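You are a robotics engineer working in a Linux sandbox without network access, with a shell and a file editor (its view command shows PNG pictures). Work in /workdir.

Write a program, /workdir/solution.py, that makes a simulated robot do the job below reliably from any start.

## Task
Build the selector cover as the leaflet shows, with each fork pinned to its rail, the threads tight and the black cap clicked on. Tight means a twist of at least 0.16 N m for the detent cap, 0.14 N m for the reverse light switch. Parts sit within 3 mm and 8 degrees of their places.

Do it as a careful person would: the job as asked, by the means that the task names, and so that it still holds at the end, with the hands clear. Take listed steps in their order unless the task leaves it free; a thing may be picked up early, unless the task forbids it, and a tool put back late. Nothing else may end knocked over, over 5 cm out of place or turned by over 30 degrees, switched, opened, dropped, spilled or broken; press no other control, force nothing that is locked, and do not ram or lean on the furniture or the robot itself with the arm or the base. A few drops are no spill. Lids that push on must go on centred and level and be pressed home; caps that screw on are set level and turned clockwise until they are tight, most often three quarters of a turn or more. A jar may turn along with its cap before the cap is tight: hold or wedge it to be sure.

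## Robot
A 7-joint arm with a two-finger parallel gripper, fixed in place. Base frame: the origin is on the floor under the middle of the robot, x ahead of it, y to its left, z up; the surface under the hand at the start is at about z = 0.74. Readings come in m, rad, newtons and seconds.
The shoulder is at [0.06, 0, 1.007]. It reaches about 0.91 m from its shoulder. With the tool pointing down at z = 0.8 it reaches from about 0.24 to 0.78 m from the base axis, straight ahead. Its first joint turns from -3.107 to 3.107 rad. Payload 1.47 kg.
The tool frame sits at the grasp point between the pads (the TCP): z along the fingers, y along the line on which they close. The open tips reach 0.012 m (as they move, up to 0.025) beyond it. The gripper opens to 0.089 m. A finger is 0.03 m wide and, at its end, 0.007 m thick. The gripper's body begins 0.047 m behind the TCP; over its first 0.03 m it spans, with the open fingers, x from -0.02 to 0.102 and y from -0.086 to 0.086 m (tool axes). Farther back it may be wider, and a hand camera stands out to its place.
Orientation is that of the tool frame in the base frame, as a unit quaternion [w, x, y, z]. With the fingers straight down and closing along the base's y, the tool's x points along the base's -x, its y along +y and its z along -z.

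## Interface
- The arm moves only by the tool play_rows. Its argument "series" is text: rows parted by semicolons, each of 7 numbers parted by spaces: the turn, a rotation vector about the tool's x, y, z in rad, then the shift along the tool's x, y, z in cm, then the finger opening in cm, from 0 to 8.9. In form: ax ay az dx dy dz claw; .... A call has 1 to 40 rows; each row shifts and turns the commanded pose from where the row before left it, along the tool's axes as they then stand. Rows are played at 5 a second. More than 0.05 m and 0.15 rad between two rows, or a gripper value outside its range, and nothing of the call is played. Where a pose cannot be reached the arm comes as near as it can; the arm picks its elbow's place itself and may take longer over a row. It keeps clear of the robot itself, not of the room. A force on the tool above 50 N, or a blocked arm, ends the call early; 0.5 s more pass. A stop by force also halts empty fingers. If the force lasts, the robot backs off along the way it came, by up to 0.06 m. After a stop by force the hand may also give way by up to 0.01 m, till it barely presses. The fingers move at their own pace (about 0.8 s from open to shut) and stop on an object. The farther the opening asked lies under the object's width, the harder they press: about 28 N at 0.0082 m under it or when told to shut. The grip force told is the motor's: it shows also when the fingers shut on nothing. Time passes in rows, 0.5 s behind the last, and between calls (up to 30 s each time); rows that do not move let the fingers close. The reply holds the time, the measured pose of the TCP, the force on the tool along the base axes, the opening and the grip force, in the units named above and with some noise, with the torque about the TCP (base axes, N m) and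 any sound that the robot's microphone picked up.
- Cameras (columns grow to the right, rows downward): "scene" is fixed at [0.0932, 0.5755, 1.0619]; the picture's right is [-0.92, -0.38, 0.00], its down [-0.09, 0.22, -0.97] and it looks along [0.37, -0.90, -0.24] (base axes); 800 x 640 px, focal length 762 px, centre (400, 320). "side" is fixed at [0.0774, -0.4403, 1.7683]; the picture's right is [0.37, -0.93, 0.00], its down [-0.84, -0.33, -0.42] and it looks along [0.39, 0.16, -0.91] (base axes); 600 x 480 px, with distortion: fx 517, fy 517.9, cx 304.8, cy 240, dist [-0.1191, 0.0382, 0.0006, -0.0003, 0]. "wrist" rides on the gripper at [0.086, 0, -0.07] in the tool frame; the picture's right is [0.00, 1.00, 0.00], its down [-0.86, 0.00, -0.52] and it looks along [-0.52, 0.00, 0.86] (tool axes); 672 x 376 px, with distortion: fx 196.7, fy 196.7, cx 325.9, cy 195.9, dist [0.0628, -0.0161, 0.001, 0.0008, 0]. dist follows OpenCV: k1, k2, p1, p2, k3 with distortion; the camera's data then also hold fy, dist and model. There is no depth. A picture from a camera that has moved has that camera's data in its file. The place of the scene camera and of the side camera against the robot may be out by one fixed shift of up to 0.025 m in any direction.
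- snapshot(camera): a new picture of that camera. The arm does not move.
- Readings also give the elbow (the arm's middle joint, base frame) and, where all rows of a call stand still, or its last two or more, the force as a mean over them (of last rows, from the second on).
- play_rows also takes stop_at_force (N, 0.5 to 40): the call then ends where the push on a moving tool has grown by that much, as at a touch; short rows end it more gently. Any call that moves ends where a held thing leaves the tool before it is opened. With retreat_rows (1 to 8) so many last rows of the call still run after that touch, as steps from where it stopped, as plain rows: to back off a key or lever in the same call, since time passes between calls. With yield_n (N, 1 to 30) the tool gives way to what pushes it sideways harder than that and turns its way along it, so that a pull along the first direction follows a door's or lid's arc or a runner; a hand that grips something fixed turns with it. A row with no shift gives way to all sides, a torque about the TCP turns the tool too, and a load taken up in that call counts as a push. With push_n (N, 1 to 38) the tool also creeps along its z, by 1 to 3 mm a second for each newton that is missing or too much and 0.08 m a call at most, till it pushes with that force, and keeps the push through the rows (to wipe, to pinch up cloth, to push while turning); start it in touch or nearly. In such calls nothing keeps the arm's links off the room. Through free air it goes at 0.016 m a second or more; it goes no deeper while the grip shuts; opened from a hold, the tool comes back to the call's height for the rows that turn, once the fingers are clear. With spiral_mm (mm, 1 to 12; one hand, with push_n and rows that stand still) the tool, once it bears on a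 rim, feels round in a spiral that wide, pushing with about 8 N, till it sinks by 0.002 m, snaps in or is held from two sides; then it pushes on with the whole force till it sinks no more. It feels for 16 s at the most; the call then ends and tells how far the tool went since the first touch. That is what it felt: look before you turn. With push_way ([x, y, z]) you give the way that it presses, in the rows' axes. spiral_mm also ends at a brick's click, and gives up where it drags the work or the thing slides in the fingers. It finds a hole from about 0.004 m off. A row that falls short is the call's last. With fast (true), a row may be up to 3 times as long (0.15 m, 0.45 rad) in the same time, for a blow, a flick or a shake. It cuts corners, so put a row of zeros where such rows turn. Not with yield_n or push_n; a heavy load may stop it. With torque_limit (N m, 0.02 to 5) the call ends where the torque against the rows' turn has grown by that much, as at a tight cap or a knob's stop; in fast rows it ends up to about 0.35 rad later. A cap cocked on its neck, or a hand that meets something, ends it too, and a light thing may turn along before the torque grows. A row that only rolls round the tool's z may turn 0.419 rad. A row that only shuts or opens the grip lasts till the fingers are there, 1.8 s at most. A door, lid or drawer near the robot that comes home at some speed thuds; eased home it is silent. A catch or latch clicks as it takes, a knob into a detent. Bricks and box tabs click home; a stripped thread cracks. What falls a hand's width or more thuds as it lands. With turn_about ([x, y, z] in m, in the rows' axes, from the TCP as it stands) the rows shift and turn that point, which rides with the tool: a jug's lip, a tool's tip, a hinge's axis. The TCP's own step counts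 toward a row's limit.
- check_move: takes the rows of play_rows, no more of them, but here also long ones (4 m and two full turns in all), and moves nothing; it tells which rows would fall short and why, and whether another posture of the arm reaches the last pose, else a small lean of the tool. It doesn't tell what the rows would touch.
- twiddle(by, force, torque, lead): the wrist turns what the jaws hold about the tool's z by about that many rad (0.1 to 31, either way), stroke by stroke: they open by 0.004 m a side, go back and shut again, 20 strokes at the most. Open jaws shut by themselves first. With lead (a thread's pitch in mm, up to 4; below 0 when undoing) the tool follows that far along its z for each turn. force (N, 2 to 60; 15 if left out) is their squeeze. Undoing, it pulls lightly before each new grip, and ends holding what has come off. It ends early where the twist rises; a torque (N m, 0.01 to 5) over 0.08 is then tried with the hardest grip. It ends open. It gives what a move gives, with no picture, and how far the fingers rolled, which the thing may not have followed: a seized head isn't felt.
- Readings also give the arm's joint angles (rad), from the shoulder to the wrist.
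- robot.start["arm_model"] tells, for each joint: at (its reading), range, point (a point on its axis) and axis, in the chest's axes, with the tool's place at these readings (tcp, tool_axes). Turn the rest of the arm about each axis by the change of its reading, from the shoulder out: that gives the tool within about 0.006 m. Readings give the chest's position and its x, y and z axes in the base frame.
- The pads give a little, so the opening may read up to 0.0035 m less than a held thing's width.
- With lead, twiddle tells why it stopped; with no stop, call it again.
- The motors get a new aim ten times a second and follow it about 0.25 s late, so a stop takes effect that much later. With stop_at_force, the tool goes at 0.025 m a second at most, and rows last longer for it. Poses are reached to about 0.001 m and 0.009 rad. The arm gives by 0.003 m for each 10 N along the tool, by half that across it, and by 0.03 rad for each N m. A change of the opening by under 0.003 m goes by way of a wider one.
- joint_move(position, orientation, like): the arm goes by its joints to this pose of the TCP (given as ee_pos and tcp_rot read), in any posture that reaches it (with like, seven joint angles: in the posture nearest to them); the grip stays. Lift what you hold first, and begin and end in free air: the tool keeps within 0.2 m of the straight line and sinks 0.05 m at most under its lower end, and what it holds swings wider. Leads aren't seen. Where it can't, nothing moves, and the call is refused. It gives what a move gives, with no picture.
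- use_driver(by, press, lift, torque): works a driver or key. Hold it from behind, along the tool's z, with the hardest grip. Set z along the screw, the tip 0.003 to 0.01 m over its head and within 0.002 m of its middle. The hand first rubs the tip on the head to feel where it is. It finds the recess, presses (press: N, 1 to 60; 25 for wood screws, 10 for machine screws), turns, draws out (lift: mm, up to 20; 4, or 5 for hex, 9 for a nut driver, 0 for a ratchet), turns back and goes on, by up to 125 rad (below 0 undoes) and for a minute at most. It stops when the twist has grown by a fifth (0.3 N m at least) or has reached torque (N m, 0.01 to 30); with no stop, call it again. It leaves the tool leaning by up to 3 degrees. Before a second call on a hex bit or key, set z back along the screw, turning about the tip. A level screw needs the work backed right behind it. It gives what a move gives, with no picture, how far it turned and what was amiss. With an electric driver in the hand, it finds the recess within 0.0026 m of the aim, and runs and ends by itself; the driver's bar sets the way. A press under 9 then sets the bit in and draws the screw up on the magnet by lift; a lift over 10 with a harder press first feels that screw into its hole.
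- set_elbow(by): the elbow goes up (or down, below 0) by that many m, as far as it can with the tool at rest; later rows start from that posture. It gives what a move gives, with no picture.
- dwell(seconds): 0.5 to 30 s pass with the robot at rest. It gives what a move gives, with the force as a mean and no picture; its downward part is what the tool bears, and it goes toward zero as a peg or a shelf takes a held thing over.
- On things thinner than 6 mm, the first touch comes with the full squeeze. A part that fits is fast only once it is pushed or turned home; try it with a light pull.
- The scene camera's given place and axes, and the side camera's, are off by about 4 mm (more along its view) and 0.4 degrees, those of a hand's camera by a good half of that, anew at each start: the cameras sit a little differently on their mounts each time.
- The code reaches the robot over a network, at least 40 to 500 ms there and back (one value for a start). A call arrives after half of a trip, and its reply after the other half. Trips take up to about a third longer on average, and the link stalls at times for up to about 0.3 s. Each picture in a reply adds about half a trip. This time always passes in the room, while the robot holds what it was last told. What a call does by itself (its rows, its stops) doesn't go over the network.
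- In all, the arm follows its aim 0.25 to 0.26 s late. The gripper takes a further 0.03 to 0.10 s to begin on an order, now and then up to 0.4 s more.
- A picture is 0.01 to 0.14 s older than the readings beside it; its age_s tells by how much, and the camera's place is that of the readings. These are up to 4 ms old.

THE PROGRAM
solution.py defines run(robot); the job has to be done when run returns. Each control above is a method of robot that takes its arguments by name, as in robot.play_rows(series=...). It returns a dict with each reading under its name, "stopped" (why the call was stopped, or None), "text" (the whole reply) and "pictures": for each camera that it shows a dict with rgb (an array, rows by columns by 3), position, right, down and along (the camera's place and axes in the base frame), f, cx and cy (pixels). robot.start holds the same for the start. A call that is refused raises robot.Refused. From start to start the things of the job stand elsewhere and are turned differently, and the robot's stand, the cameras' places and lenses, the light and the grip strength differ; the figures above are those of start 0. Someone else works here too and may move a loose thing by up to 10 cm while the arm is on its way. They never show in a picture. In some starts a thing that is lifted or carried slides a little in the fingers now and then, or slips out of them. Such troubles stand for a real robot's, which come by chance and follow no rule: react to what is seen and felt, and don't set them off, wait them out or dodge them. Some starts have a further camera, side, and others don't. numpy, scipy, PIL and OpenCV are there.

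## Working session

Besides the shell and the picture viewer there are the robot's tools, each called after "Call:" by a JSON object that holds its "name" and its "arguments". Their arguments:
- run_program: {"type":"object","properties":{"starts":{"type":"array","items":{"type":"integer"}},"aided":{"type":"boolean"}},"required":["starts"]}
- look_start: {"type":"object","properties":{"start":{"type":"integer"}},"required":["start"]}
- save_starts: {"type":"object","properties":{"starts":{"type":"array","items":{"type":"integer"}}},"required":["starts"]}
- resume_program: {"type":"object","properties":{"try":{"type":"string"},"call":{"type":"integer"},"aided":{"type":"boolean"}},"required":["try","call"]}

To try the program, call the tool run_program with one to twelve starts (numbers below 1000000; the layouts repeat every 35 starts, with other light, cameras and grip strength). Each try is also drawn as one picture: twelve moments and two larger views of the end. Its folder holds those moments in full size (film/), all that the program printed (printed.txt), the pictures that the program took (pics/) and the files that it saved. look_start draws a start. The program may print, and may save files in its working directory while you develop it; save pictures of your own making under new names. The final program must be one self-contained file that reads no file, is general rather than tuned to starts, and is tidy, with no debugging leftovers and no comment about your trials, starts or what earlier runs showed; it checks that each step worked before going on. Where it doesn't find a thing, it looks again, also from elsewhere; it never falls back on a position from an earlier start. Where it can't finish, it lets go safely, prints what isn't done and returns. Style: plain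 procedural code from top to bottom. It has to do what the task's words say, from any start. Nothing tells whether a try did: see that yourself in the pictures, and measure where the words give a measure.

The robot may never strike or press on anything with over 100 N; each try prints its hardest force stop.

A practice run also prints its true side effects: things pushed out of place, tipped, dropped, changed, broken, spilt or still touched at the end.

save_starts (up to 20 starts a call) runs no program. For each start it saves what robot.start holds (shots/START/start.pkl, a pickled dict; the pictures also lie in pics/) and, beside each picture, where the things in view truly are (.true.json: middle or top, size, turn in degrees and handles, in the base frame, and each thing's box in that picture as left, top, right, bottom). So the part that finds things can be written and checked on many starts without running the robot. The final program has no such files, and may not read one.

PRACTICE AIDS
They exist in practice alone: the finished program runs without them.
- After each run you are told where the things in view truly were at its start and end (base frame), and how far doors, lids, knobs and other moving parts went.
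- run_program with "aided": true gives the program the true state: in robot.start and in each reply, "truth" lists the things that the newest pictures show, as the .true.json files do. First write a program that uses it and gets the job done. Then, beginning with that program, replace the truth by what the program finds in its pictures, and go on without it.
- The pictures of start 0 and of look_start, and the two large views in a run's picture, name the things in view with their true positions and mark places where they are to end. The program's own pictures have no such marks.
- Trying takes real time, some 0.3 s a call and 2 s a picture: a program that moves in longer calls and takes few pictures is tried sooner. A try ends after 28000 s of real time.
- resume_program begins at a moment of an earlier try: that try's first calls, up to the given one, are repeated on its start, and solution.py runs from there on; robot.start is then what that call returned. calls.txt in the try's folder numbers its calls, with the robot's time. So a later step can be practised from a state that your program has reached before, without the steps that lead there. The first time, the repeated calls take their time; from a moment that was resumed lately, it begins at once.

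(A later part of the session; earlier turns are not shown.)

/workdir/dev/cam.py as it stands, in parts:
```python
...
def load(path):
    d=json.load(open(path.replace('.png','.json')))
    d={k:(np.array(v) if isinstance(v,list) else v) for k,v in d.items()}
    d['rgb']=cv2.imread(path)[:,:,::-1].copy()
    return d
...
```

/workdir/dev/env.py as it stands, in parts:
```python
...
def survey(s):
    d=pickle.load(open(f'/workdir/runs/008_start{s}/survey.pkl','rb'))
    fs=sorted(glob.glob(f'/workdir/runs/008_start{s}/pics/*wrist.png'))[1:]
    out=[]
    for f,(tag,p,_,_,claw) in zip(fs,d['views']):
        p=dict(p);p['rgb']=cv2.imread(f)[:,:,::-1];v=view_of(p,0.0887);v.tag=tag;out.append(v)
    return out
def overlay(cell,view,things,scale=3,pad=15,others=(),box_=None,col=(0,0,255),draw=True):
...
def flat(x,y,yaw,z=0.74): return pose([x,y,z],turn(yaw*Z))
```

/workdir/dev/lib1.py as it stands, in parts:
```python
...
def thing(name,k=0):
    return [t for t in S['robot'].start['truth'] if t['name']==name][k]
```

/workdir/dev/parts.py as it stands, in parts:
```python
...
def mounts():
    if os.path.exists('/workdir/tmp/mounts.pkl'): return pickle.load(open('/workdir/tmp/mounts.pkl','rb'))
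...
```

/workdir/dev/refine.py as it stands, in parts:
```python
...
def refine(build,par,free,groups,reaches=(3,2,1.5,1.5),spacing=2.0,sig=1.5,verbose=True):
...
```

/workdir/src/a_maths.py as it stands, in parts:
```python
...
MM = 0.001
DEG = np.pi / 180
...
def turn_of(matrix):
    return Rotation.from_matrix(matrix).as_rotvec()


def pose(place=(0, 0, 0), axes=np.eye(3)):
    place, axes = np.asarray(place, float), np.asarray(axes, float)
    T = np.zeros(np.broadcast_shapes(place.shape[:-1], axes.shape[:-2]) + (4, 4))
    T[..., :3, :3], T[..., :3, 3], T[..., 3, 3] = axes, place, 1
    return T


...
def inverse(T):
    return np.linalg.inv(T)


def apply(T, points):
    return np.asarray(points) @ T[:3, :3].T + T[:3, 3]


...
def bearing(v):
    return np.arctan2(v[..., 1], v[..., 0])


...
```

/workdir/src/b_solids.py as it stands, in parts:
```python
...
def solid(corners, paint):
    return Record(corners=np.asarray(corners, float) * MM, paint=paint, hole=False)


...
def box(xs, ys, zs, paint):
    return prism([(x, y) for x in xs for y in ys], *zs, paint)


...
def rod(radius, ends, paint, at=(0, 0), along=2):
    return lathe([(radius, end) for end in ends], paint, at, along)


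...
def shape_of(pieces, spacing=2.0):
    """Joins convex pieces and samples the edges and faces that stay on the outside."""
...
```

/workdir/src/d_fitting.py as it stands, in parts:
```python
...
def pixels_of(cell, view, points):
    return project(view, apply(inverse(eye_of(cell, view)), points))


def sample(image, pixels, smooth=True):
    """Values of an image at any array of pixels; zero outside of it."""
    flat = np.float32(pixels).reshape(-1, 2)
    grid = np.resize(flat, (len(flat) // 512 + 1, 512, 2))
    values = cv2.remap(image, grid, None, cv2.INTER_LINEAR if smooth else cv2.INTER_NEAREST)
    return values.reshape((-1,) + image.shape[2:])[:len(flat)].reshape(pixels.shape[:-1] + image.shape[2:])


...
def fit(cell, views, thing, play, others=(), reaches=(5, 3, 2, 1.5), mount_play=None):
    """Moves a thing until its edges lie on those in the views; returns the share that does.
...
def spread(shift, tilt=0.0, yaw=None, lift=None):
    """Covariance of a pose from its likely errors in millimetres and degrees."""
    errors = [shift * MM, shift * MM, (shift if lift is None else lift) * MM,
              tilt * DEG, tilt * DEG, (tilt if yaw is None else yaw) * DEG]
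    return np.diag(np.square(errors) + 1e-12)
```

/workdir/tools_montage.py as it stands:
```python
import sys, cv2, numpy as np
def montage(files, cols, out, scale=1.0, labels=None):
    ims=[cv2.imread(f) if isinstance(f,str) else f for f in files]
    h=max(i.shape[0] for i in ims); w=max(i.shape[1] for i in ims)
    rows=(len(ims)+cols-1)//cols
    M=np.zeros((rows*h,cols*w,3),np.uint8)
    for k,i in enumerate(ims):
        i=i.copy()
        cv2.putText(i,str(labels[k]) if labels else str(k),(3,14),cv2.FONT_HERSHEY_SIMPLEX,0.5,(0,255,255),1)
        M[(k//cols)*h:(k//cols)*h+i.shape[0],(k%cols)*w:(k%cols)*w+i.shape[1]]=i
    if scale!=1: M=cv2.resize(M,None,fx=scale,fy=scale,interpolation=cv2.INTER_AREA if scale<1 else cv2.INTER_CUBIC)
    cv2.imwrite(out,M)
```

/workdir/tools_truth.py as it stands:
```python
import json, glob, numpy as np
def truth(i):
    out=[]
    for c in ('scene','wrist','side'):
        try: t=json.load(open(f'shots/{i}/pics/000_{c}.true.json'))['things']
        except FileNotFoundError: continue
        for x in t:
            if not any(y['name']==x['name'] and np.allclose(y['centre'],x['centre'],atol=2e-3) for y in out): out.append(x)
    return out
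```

View /workdir/tmp/a.png

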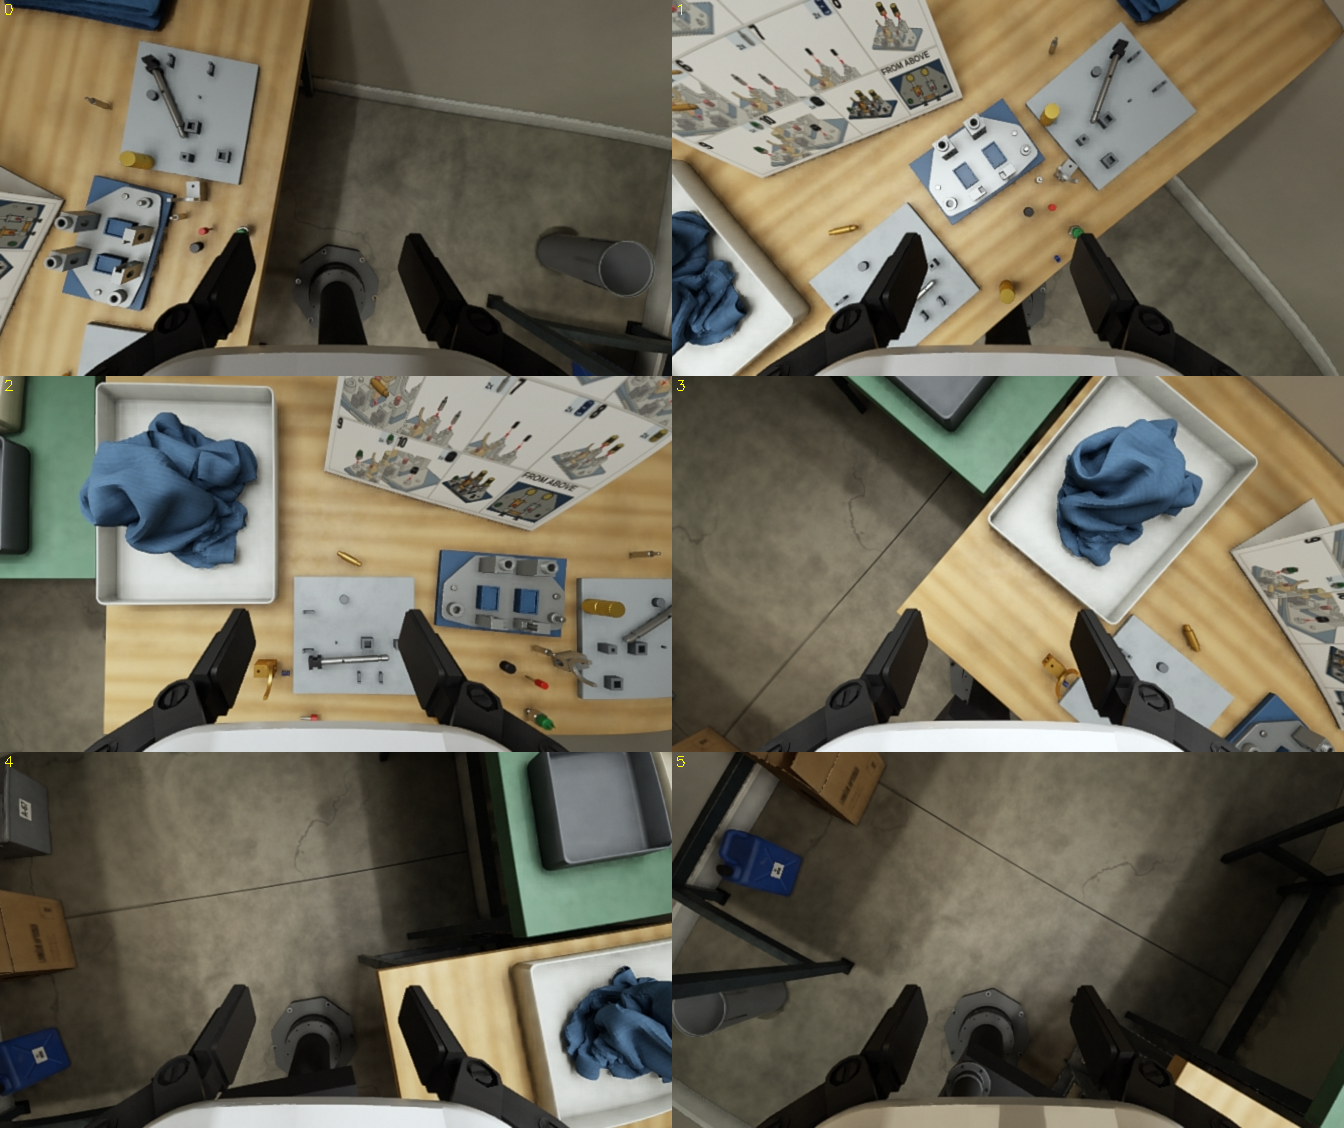

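```bash
cd /workdir; grep -rhoE "\{[^{}]*(parts board|leaflet)[^{}]*\}" runs/0*/ --include=*.json --include=*.txt | sort | uniq | head -8 | cut -c1-400; ls runs/008_start0; cat > /tmp/a.py <<'E'
exec(open('/workdir/dev/env.py').read())
M=mounts()
def ortho(cell,v,C,half,res,z):
    g=np.arange(-half,half,res);P=np.stack(np.broadcast_arrays(g[None,:],-g[:,None],z),-1)
    W=apply(C,P.reshape(-1,3));px=pixels_of(cell,v,W).reshape(len(g),len(g),2)
    return sample(v.rgb,px)[:,:,::-1]*sample(v.free,px,False)[...,None]
ims=[]
for s in (0,1,3,8,12,13,15,17,22,28,32):
    cell=Record(mount=M[s][0]);V=[v for v in survey(s) if v.tag=='high']
    C=pose(M[s][1][:3,3]*[1,1,0])
    g=np.arange(-0.65,0.65,0.003);P=np.stack(np.broadcast_arrays(g[None,:],-g[:,None],0.745),-1);W=apply(C,P.reshape(-1,3))
    best=np.zeros(len(W));out=np.zeros((len(W),3),np.uint8)
    for v in V:
        px=pixels_of(cell,v,W);w=sample(v.free,px,False)/np.linalg.norm(W-v.stated[:3,3],axis=1);k=w>best;out[k]=sample(v.rgb,px)[k,::-1];best[k]=w[k]
    ims.append(out.reshape(len(g),len(g),3))
montage(ims,4,'/workdir/tmp/a.png',labels=(0,1,3,8,12,13,15,17,22,28,32))
E
python /tmp/a.py
```

```text
calls.txt
film
film.png
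pics
printed.txt
solution.py
survey.pklTraceback (most recent call last):
  File "/tmp/a.py", line 2, in <module>
    M=mounts()
      ^^^^^^
NameError: name 'mounts' is not defined
```

View /workdir/tmp/a.png

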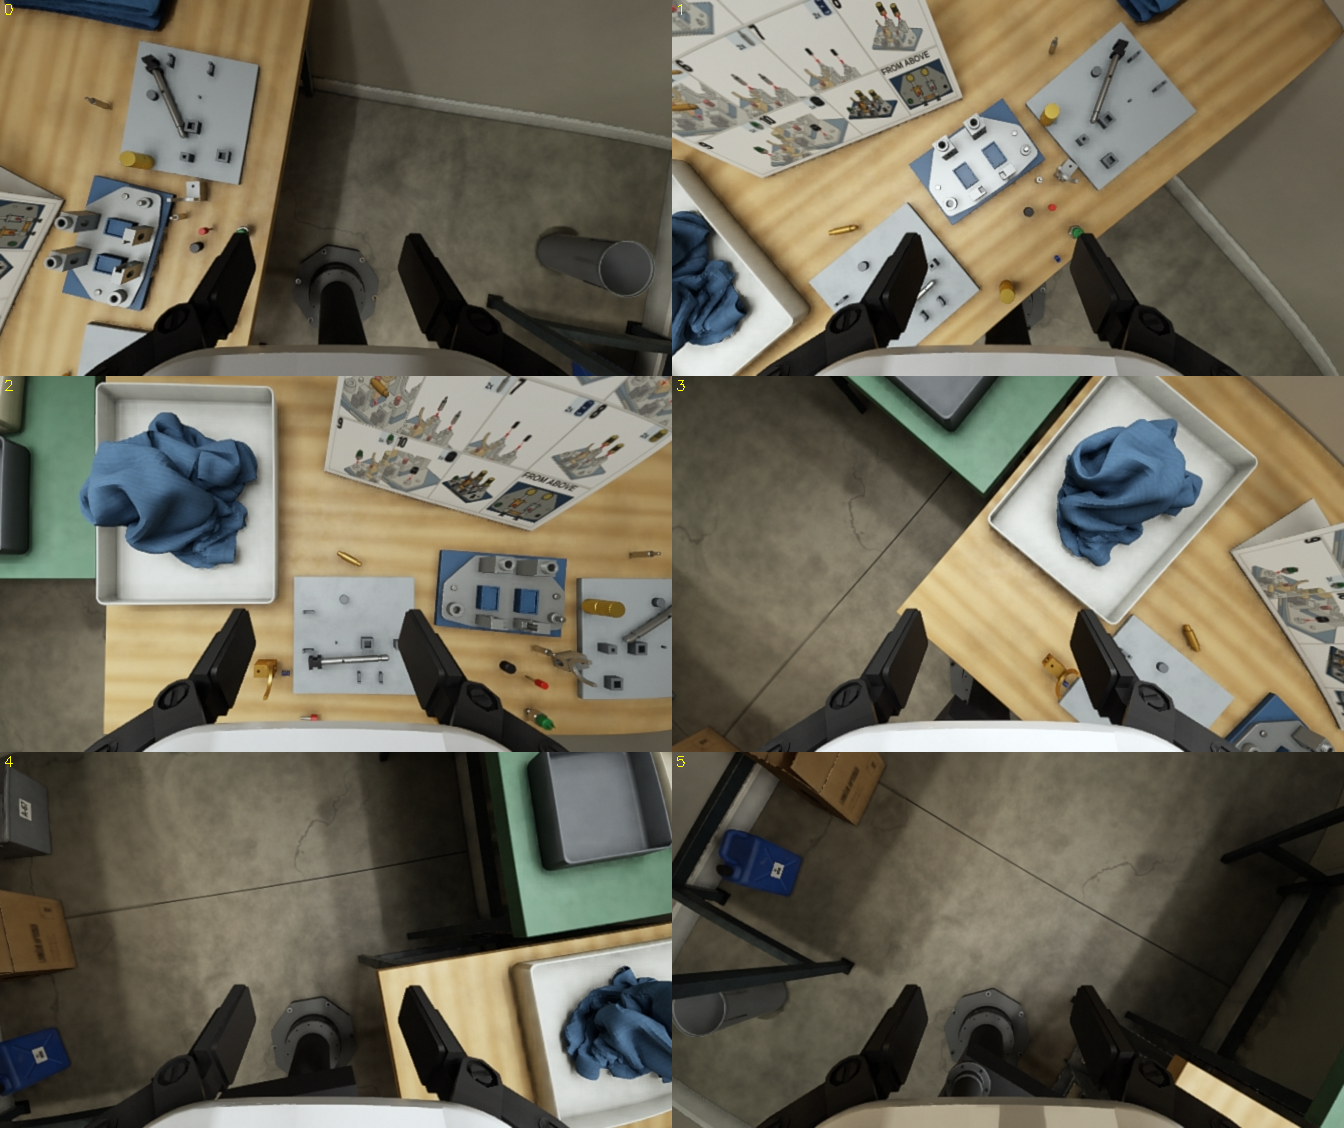

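```bash
cd /workdir; cat >> dev/env.py <<'E'
def mounts(): return pickle.load(open('/workdir/tmp/mounts.pkl','rb'))
E
python /tmp/a.py && echo ok; grep -l "parts board" -r runs shots start0 2>/dev/null | head
```

```text
ok
runs/014_start23/printed.txt
```

View /workdir/tmp/a.png

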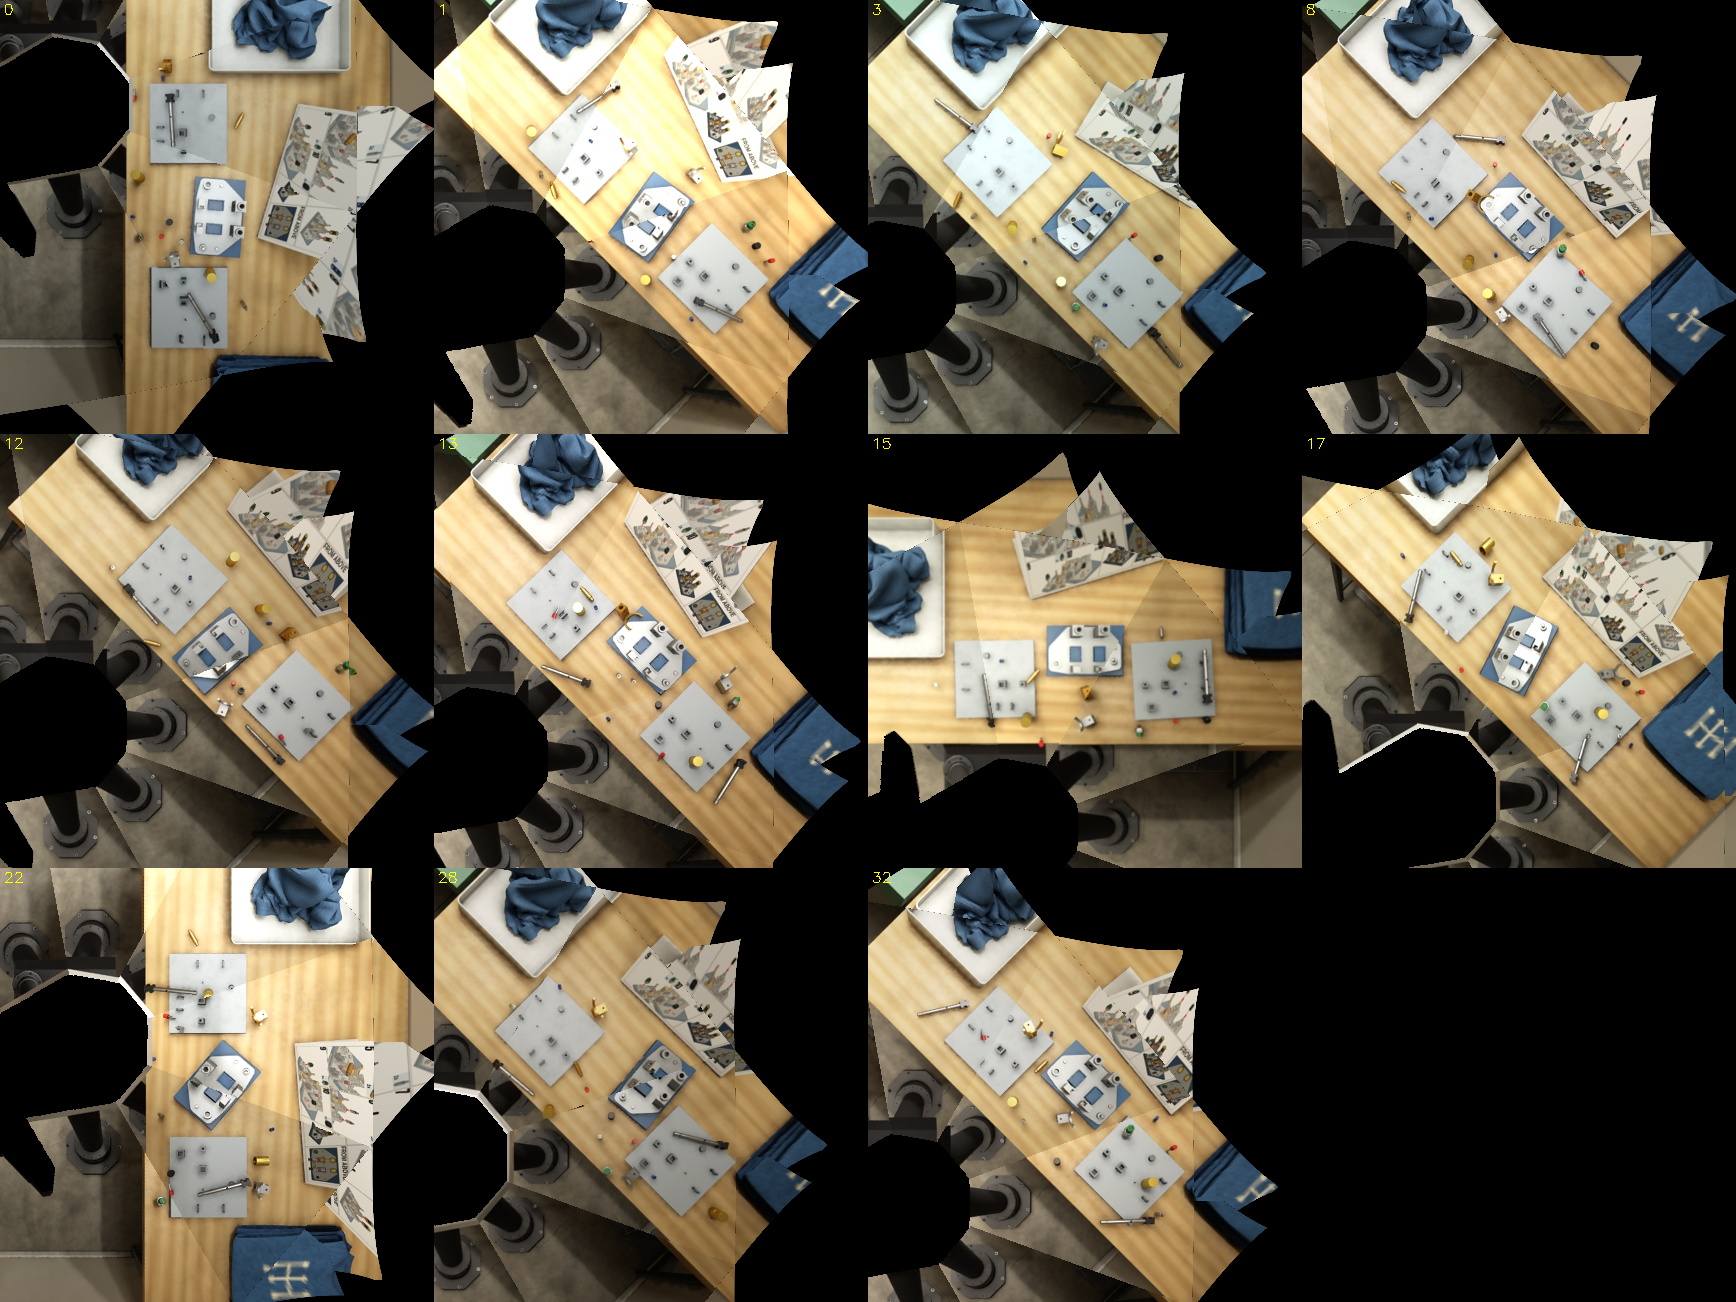

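```bash
cd /workdir; grep -h "parts board" runs/014_start23/printed.txt | cut -c1-900 | head -5; python -c "
from tools_truth import truth
for t in truth(0)[:3]: print(t)"
```

```text
KeyError: 'second grey parts board'
{'name': 'selector cover', 'centre': [0.524, -0.335, 0.771], 'size': [0.23, 0.15, 0.062], 'yaw': -94.0, 'tilt': 0, 'foot_top_z': [0.74, 0.802], 'box': [270, 334, 448, 422]}
{'name': 'big shift fork', 'centre': [0.374, 0.118, 0.771], 'size': [0.056, 0.038, 0.063], 'yaw': 179.0, 'tilt': 0, 'foot_top_z': [0.74, 0.803], 'box': [261, 491, 331, 599]}
{'name': 'selector rail', 'centre': [0.392, -0.044, 0.758], 'size': [0.02, 0.155, 0.018], 'yaw': -177.0, 'tilt': 1, 'foot_top_z': [0.747, 0.769], 'box': [315, 443, 391, 520]}
```

```bash
cd /workdir; cat > dev/boards.py <<'E'
exec(open('/workdir/dev/env.py').read())
M=mounts()
plate=shape_of([box((-116,116),(-120,120),(0,10),'grey')],4)
# rough board centres from the mosaic (px from panel centre, 3 mm/px)
R={0:((-28,-94),(-28,91),0),12:((-45,-72),(80,55),45),3:((-87,-55),(42,76),45),28:((-101,-53),(30,77),45),8:((-86,-43),(38,82),45),22:((-9,-91),(-9,92),0),15:((-89,27),(89,29),90),1:((-68,-67),(62,62),45),32:((-88,-43),(43,85),45)}
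out={}
for s,(a,b,yaw) in R.items():
    cell=Record(mount=M[s][0]);V=[v for v in survey(s)]
    for k,p in enumerate((a,b)):
        c=M[s][1][:3,3]+np.array([p[0],-p[1],0])*0.003
        t=Record(shape=plate,pose=flat(c[0],c[1],(yaw-90)*DEG))
        sup=fit(cell,V[:22],t,spread(10,0,3,0),reaches=(10,8,6,4,3,2,1.5));out[s,k]=t.pose
        print(s,k,round(sup,2),t.pose[:3,3],bearing(t.pose[:3,0])/DEG)
    print('   rel',(inverse(out[s,0])@out[s,1])[:3,3],(inverse(out[s,0])@M[s][1])[:3,3])
pickle.dump(out,open('/workdir/tmp/boards.pkl','wb'))
E
python dev/boards.py; cat dev/refine.py
```

```text
0 0 0.47 [ 0.4327 -0.0583  0.74  ] -89.92111235242507
0 1 0.41 [ 0.4448 -0.6081  0.74  ] -89.86739818342328
   rel [ 0.5498  0.0114 -0.    ] [0.2771 0.0909 0.    ]
12 0 0.41 [0.4063 0.4398 0.74  ] -43.85991232114339
12 1 0.44 [0.7787 0.0612 0.74  ] -44.94404992709116
   rel [ 0.5308 -0.0149 -0.    ] [ 0.2413 -0.0678 -0.    ]
3 0 0.39 [0.3913 0.3837 0.74  ] -46.107949323223046
3 1 0.46 [ 0.775 -0.005  0.74 ] -44.921806849653024
   rel [ 0.5461  0.007  -0.    ] [ 0.298  0.07  -0.   ]
28 0 0.45 [0.3823 0.3708 0.74  ] -45.01325235584621
28 1 0.4 [ 0.7796 -0.01    0.74  ] -44.9528239183717
   rel [ 0.5502  0.0118 -0.    ] [0.3263 0.1076 0.    ]
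8 0 0.41 [0.2758 0.4062 0.74  ] -44.996474957475854
8 1 0.4 [0.6514 0.03   0.74  ] -42.029061346139365
   rel [ 0.5316 -0.0005 -0.    ] [ 0.272   0.0958 -0.    ]
22 0 0.39 [0.4439 0.1422 0.74  ] -90.0195044733683
22 1 0.42 [ 0.4439 -0.4019  0.74  ] -89.95909973638355
   rel [0.5441 0.0002 0.    ] [0.2716 0.0215 0.    ]
15 0 0.39 [0.0056 0.4387 0.74  ] 1.3129149680843308
15 1 0.38 [0.5395 0.4475 0.74  ] 3.007950818366767
   rel [ 0.5339 -0.0035  0.    ] [0.2763 0.0831 0.    ]
1 0 0.44 [0.3192 0.3785 0.74  ] -44.94782986071716
1 1 0.43 [ 0.7039 -0.0056  0.74  ] -44.98744100962249
   rel [ 0.5436 -0.0001  0.    ] [ 0.286  -0.0064 -0.    ]
32 0 0.39 [0.3465 0.4765 0.74  ] -44.907460717732604
32 1 0.41 [0.7395 0.1004 0.74  ] -44.99730310515595
   rel [ 0.5439  0.0111 -0.    ] [0.2722 0.0954 0.    ]
exec(open('/workdir/dev/env.py').read())
def tie(pieces,shape):
    C=np.vstack([p.corners for p in pieces]);own=np.concatenate([[k]*len(p.corners) for k,p in enumerate(pieces)])
    A=[];B=[];F=[]
    for P,S in shape.edges[:,:2]:
        s=unit(S);t=(C-P)@s;d=np.linalg.norm(C-P-t[:,None]*s,axis=1);on=np.flatnonzero(d<1e-7)
        best=None
        for a in on[t[on]<0]:
            for b in on[(t[on]>0)&(own[on]==own[a])]:
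                k=(t[b]-t[a])/np.linalg.norm(S);e=abs(k-round(k))+1e-3*(t[b]-t[a])
                if best is None or e<best[0]: best=(e,a,b)
        _,a,b=best;A.append(a);B.append(b);F.append(-t[a]/(t[b]-t[a]))
    return np.array(A),np.array(B),np.array(F)[:,None]
def refine(build,par,free,groups,reaches=(3,2,1.5,1.5),spacing=2.0,sig=1.5,verbose=True):
    par=dict(par);p0=dict(par)
    for reach in reaches:
        pieces=build(Record(**par));shape=shape_of(pieces,spacing);A,B,F=tie(pieces,shape)
        C0=np.vstack([p.corners for p in pieces]);D=[]
        for k in free:
            C=np.vstack([p.corners for p in build(Record(**{**par,k:par[k]+0.01}))]);d=(C-C0)/0.01
            D.append(d[A]*(1-F)+d[B]*F)
        D=np.stack(D,1);n=len(free);data=[]
        for g in groups:
            g.thing.shape=shape;Js=[];ms=[]
            mid=apply(g.thing.pose,shape.middle)
            for v in g.views:
                idx=seen_edges(g.cell,v,g.thing,g.others)
                if not len(idx): continue
                m=match_edges(g.cell,v,g.thing,idx,reach);ms.append(m)
                Js.append(np.hstack([np.einsum('ikj,ij->ik',D[idx],m.across@g.thing.pose[:3,:3]),m.across,np.cross(m.points-mid,m.across),-m.across@m.eye[:3,:3],np.cross(m.across,m.points-m.eye[:3,3])@m.eye[:3,:3]]))
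            data.append((np.vstack(Js),)+tuple(np.concatenate([getattr(m,k) for m in ms]) for k in('off','strength','length')))
        N=n+12*len(groups);step=np.zeros(N)
        for width in np.array([0.7,0.45,0.3,0.3])*reach:
            H=np.zeros((N,N));b=np.zeros(N);H[:n,:n]=np.eye(n)/sig**2;b[:n]=[(p0[k]-par[k])/sig**2 for k in free]
            for i,(g,(J,off,st,ln)) in enumerate(zip(groups,data)):
                ix=np.r_[np.arange(n),n+12*i+np.arange(12)]
                w=0.2*st*ln/(1+((off-J@step[ix])/width)**2)**2
                H[np.ix_(ix,ix)]+=J.T@(J*w[:,None]);b[ix]+=J.T@(w*off)
                H[np.ix_(ix[n:n+6],ix[n:n+6])]+=np.linalg.inv(g.play)
                H[np.ix_(ix[n+6:],ix[n+6:])]+=np.linalg.inv(g.mount_play if g.mount_play is not None else np.eye(6)*1e-14)
            step=np.linalg.solve(H,b)
        for j,k in enumerate(free): par[k]+=step[j]
        sup=[]
        for i,(g,(J,off,st,ln)) in enumerate(zip(groups,data)):
            s=step[n+12*i:n+12*i+12];g.thing.pose=nudged(g.thing.pose,s[:6],apply(g.thing.pose,shape.middle))
            g.cell.mount=g.cell.mount@pose(s[6:9],turn(s[9:]))
            sup.append(np.sum(ln*st*np.exp(-(off-J@np.r_[step[:n],s])**2))/ln.sum())
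        if verbose: print('reach',reach,np.round(sup,2))
    sd=np.sqrt(np.diag(np.linalg.inv(H))[:n])
    if verbose: print(', '.join('%s=%.2f%s'%(k,par[k],'' if s<0.15 else '(%.1f)'%s) for k,s in zip(free,sd)))
    shape=shape_of(build(Record(**par)),spacing)
    for g in groups: g.thing.shape=shape
    return par
def handmask(view):
    view.free=np.ones(view.rgb.shape[:2],np.uint8)
    for p in hand_pieces(view.opening):
        pts=apply(inverse(CAMERA),np.vstack([p.corners,(p.corners[:,None]*0.5+p.corners[None]*0.5).reshape(-1,3)]));pts=pts[pts[:,2]>0.012]
        if len(pts)>2: cv2.fillConvexPoly(view.free,cv2.convexHull(project(view,pts).round().astype(np.int32)),0)
    return view
```

```bash
cd /workdir; cat > /tmp/a.py <<'E'
exec(open('/workdir/dev/env.py').read())
M=mounts();B=pickle.load(open('/workdir/tmp/boards.pkl','rb'))
ims=[];lab=[]
for k in (0,1):
  for s in (0,3,12,22):
    cell=Record(mount=M[s][0]);V=survey(s)
    g=np.arange(-0.13,0.13,0.0006);P=np.stack(np.broadcast_arrays(g[None,:],-g[:,None],0.014),-1);W=apply(B[s,k],P.reshape(-1,3))
    best=np.zeros(len(W));out=np.zeros((len(W),3),np.uint8)
    for v in V:
        px=pixels_of(cell,v,W);w=sample(v.free,px,False)/np.linalg.norm(W-v.stated[:3,3],axis=1);kk=w>best;out[kk]=sample(v.rgb,px)[kk,::-1];best[kk]=w[kk]
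    im=out.reshape(len(g),len(g),3).copy()
    for a in range(-120,121,20):
        u=int((a/1000+0.13)/0.0006);im[u,:6]=im[:6,u]=(0,0,255);im[u,-6:]=im[-6:,u]=(0,0,255)
    ims.append(im);lab.append((s,k))
montage(ims,4,'/workdir/tmp/a.png',labels=lab)
E
python /tmp/a.py
```

```text
(no output)
```

View /workdir/tmp/a.png

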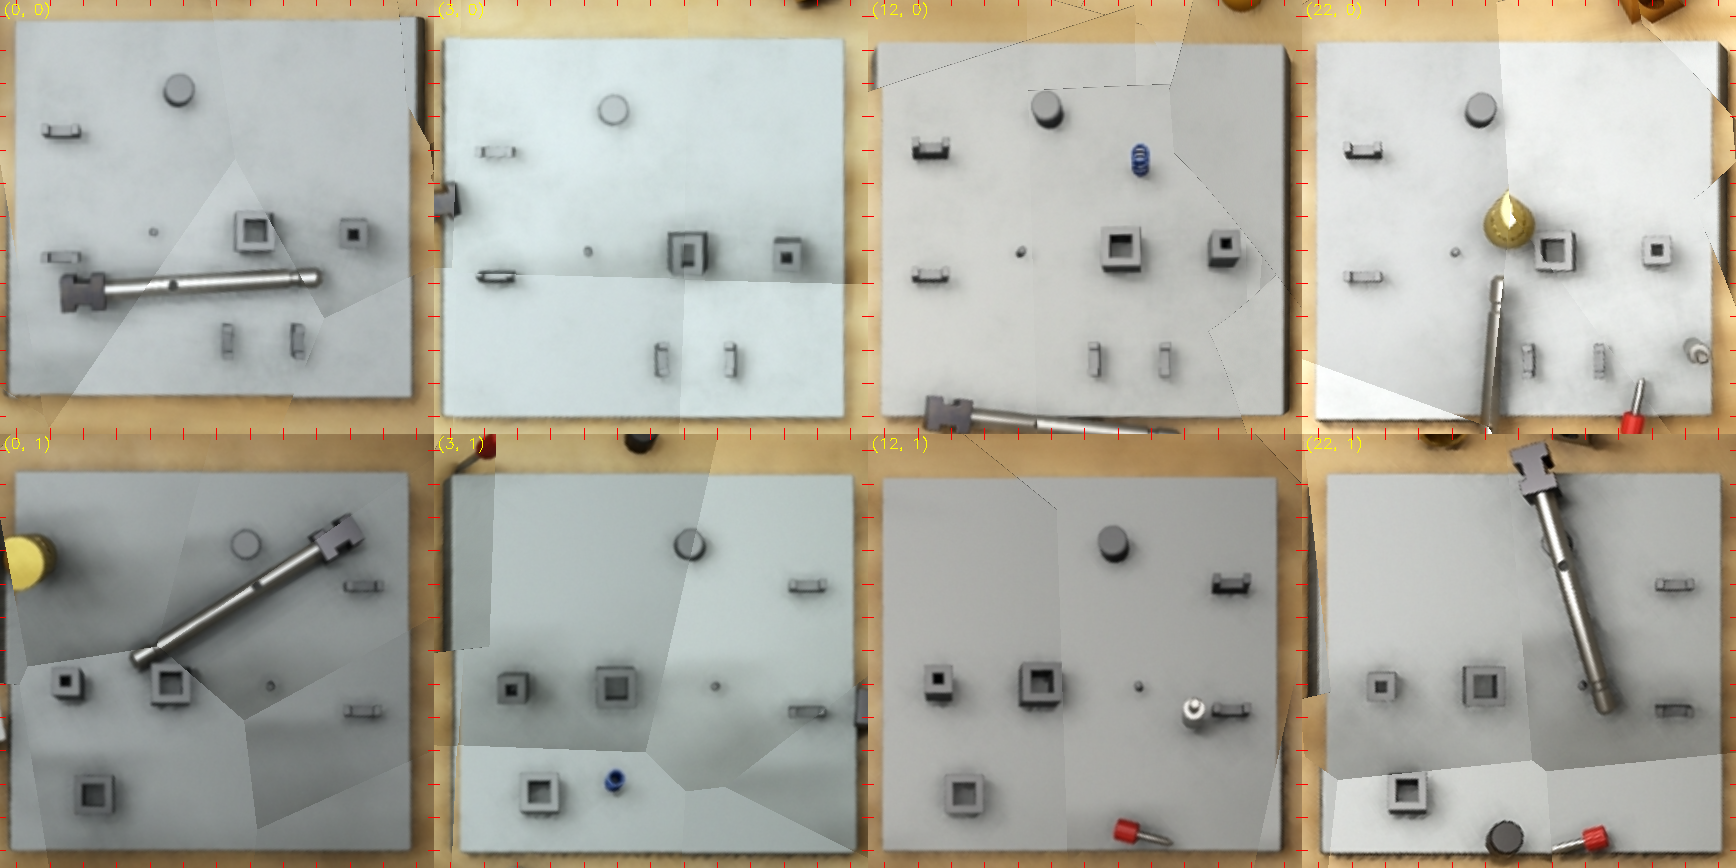

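```bash
cd /workdir; cat > dev/boards2.py <<'E'
exec(open('/workdir/dev/refine.py').read())
M=mounts();B=pickle.load(open('/workdir/tmp/boards.pkl','rb'))
def block(x,y,a,b,z0,z1): return box((x-a,x+a),(y-b,y+b),(z0,z1),'grey')
def socket(x,y,o,i,z0,z1): return [block(x+s*(o+i)/2,y,(o-i)/2,o,z0,z1) for s in(-1,1)]+[block(x,y+s*(o+i)/2,i,(o-i)/2,z0,z1) for s in(-1,1)]
def board(s):
  def f(p):
    P=[block(0,0,p.hx,p.hy,0,p.t),rod(p.pr,(p.t,p.ph),'grey',(s*p.px,p.py)),rod(p.qr,(p.t,p.qh),'grey',(s*p.qx,p.ry))]
    P+=socket(s*p.ax,p.ry,p.ao,p.ai,p.t,p.ah)+socket(s*p.bx,p.ry,p.bo,p.bi,p.t,p.bh)
    for y in(p.c0,p.c1): P+=[block(s*p.cx,y,p.cw,p.cd,p.t,p.cl)]+[block(s*p.cx+k*(p.cw-p.ce/2),y,p.ce/2,p.cd,p.cl,p.ch) for k in(-1,1)]
    if s>0:
        for x in(p.d0,p.d1): P+=[block(x,p.dy,p.dd,p.dw,p.t,p.dl)]+[block(x,p.dy+k*(p.dw-p.ce/2),p.dd,p.ce/2,p.dl,p.dh) for k in(-1,1)]
    else: P+=socket(p.ex,p.ey,p.eo,p.ei,p.t,p.eh)
    return P
  return f
par=dict(hx=120,hy=113,t=10,pr=9,ph=18,px=-18.6,py=70.5,qr=2.5,qh=18,qx=-33.6,ry=-14.7,ax=26.4,ao=11.5,ai=6.5,ah=20,bx=86,bo=8,bi=3,bh=22,c0=45,c1=-30,cx=-88,cw=11,cd=3,cl=14,ce=4,ch=19,d0=11,d1=52,dy=-79.5,dd=3,dw=10,dl=14,dh=18,ex=-68.5,ey=-77,eo=11.5,ei=6.5,eh=19)
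for k,sg in((0,1),(1,-1)):
    G=[]
    for s in (0,3,12,22,28,32):
        cell=Record(mount=M[s][0].copy());V=survey(s)
        t=Record(shape=shape_of(board(sg)(Record(**par)),3),pose=B[s,k])
        V=[v for v in V if np.linalg.norm((v.stated[:3,3]-t.pose[:3,3])[:2])<0.26]
        best=None
        for dy in(-7,0,7):
          for dx in (-4,4):
            u=Record(shape=t.shape,pose=t.pose@pose([dx*MM,dy*MM,0]));sup=fit(cell,V,u,spread(10,0,3,0),reaches=(6,4,3,2,1.5))
            if best is None or sup>best[0]: best=sup,u
        G.append(Record(cell=cell,views=V,thing=best[1],others=[],play=spread(2,0,1,0),mount_play=None));print(s,len(V),round(best[0],2))
    free=[q for q in par if not(q[0]=='e' and sg>0) and not(q[0]=='d' and sg<0)]
    p=refine(board(sg),par,free,G,reaches=(4,3,3,2,1.5,1.5),spacing=3,sig=3)
    for s,g in zip((0,3,12,22,28,32),G): B[s,k]=g.thing.pose
    g=G[2];montage([overlay(g.cell,v,[g.thing],2,box_=(100,0,572,376)) for v in sorted(g.views,key=lambda v:np.linalg.norm(v.stated[:3,3]-g.thing.pose[:3,3]))[:2]],2,f'/workdir/tmp/b{k}.png')
for s in (0,3,12,22,28,32): print(s,(inverse(B[s,0])@B[s,1])[:3,3],turn_of((inverse(B[s,0])@B[s,1])[:3,:3])[2]/DEG)
pickle.dump(B,open('/workdir/tmp/boards.pkl','wb'))
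E
time python dev/boards2.py
```

```text
0 9 0.53
3 9 0.48
12 10 0.48
22 11 0.56
28 8 0.49
32 10 0.51
reach 4 [0.67 0.64 0.62 0.72 0.65 0.67]
reach 3 [0.71 0.68 0.68 0.76 0.69 0.72]
reach 3 [0.71 0.69 0.68 0.76 0.69 0.73]
reach 2 [0.72 0.7  0.7  0.78 0.71 0.74]
reach 1.5 [0.73 0.71 0.71 0.78 0.71 0.75]
reach 1.5 [0.73 0.71 0.71 0.78 0.71 0.75]
hx=119.24, hy=114.15, t=9.74, pr=8.74, ph=17.29, px=-19.96, py=70.20, qr=2.26, qh=15.62(0.3), qx=-34.92(0.2), ry=-14.97, ax=25.10, ao=11.29, ai=6.49, ah=21.89, bx=85.11, bo=7.89, bi=2.92, bh=25.98, c0=45.17, c1=-29.88, cx=-89.85, cw=10.26, cd=2.76, cl=16.76(0.2), ce=4.00, ch=17.94(0.2), d0=9.05, d1=51.10, dy=-80.10, dd=2.76, dw=9.78, dl=10.79, dh=20.88
0 9 0.45
3 12 0.48
12 8 0.47
22 10 0.53
28 12 0.48
32 15 0.48
reach 4 [0.65 0.65 0.65 0.66 0.62 0.64]
reach 3 [0.7  0.7  0.71 0.69 0.66 0.69]
reach 3 [0.72 0.71 0.73 0.71 0.68 0.71]
reach 2 [0.75 0.74 0.74 0.75 0.7  0.73]
reach 1.5 [0.76 0.74 0.75 0.76 0.71 0.74]
reach 1.5 [0.76 0.74 0.75 0.76 0.71 0.74]
hx=119.37, hy=114.09, t=9.72, pr=8.75, ph=17.20, px=-20.29, py=70.25, qr=2.35, qh=15.40(0.2), qx=-35.26(0.2), ry=-14.97, ax=24.80, ao=11.33, ai=6.46, ah=21.85, bx=84.87, bo=7.87, bi=2.89, bh=25.93, c0=45.05, c1=-30.04, cx=-90.36, cw=10.48, cd=2.68, cl=10.38(0.2), ce=4.16(0.2), ch=18.07(0.2), ex=-69.91, ey=-79.98, eo=11.23, ei=6.43, eh=20.85
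0 [ 0.5498 -0.0003 -0.    ] 0.0686289231281436
3 [ 0.5527  0.0069 -0.    ] 1.2203807375852134
12 [ 0.5307 -0.0132 -0.    ] -0.8843306128980731
22 [0.5501 0.0002 0.    ] 0.022832908461480835
28 [0.5501 0.0001 0.    ] 0.009922185693881463
32 [ 0.55   -0.0004  0.    ] 0.01680985479961684
real	0m29.175s
user	0m31.660s
sys	0m0.416s
```

```bash
cd /workdir
cat > dev/leaf.py <<'E'
exec(open('/workdir/dev/refine.py').read())
M=mounts()
def leaf(p):
    up=np.array([0,np.sin(p.lean*DEG/4),np.cos(p.lean*DEG/4)]);back=np.cross(up,X)
    return [solid([x*X+h*up+t*back+p.z0*Z for x in(-p.w,p.w) for h in(0,p.h) for t in(0,p.t)],'paper'),box((-p.bw,p.bw),(p.b0,p.b1),(0,p.bt),'paper')]
par=dict(lean=120,w=210,h=290,t=4,z0=2,bw=205,b0=5,b1=150,bt=4)
E={0:((293,104),(258,238),0,0),12:((228,501),(316,616),0,434),3:((1075,130),(1200,205),868,0),22:((1296-1302+296+6,1042),(303,1184),0,868),13:((624,521),(701,638),434,434),28:((622,985),(722,1085),434,868),15:((1030,598),(1163,558),868,434)}
G=[]
for s,(a,b,ox,oy) in E.items():
    A,B=[M[s][1][:3,3]+np.array([p[0]-ox-217,-(p[1]-oy-217),0])*0.003 for p in(a,b)]
    cell=Record(mount=M[s][0].copy());V=survey(s)
    t=Record(shape=shape_of(leaf(Record(**par)),6),pose=flat(*((A+B)/2)[:2],bearing(B-A)))
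    sup=fit(cell,V,t,spread(10,0,3,0),reaches=(12,10,8,6,4,3));print(s,np.linalg.norm(A-B),sup)
    G.append(Record(cell=cell,views=V,thing=t,others=[],play=spread(4,0,1,0),mount_play=None))
p=refine(leaf,par,list(par),G,reaches=(12,10,8,6,4,3,2),spacing=6,sig=15)
ims=[]
for g in G[:3]:
    ims+=[overlay(g.cell,v,[g.thing],1,box_=(0,0,672,376)) for v in sorted(g.views[:6],key=lambda v:np.linalg.norm(v.stated[:3,3]-g.thing.pose[:3,3]))[:2]]
montage(ims,2,'/workdir/tmp/a.png')
pickle.dump({s:g.thing.pose for s,g in zip(E,G)},open('/workdir/tmp/leaf.pkl','wb'))
E
time python dev/leaf.py
```

```text
0 0.41548646187330823 0.4710875215092441
12 0.4344203033929238 0.5102553261059816
3 0.43732139211339754 0.3752025710613309
22 0.4265172915603775 0.5751000865749539
13 0.4201928128847518 0.5499098763273204
28 0.4242640687119285 0.6182593196053925
15 0.41665453315666684 0.5577673645619508
reach 12 [0.68 0.7  0.18 0.64 0.72 0.76 0.6 ]
reach 10 [0.49 0.53 0.13 0.44 0.61 0.61 0.54]
reach 8 [0.66 0.65 0.18 0.66 0.73 0.75 0.64]
reach 6 [0.51 0.6  0.24 0.48 0.64 0.62 0.56]
reach 4 [0.55 0.67 0.3  0.5  0.65 0.63 0.57]
reach 3 [0.59 0.69 0.33 0.52 0.66 0.64 0.58]
reach 2 [0.61 0.7  0.35 0.55 0.68 0.64 0.58]
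lean=117.63(0.5), w=210.21, h=290.00(15.0), t=-0.25(0.2), z0=4.70, bw=209.16, b0=3.41, b1=162.60(0.3), bt=1.47
real	0m7.330s
user	0m7.043s
sys	0m0.491s
```

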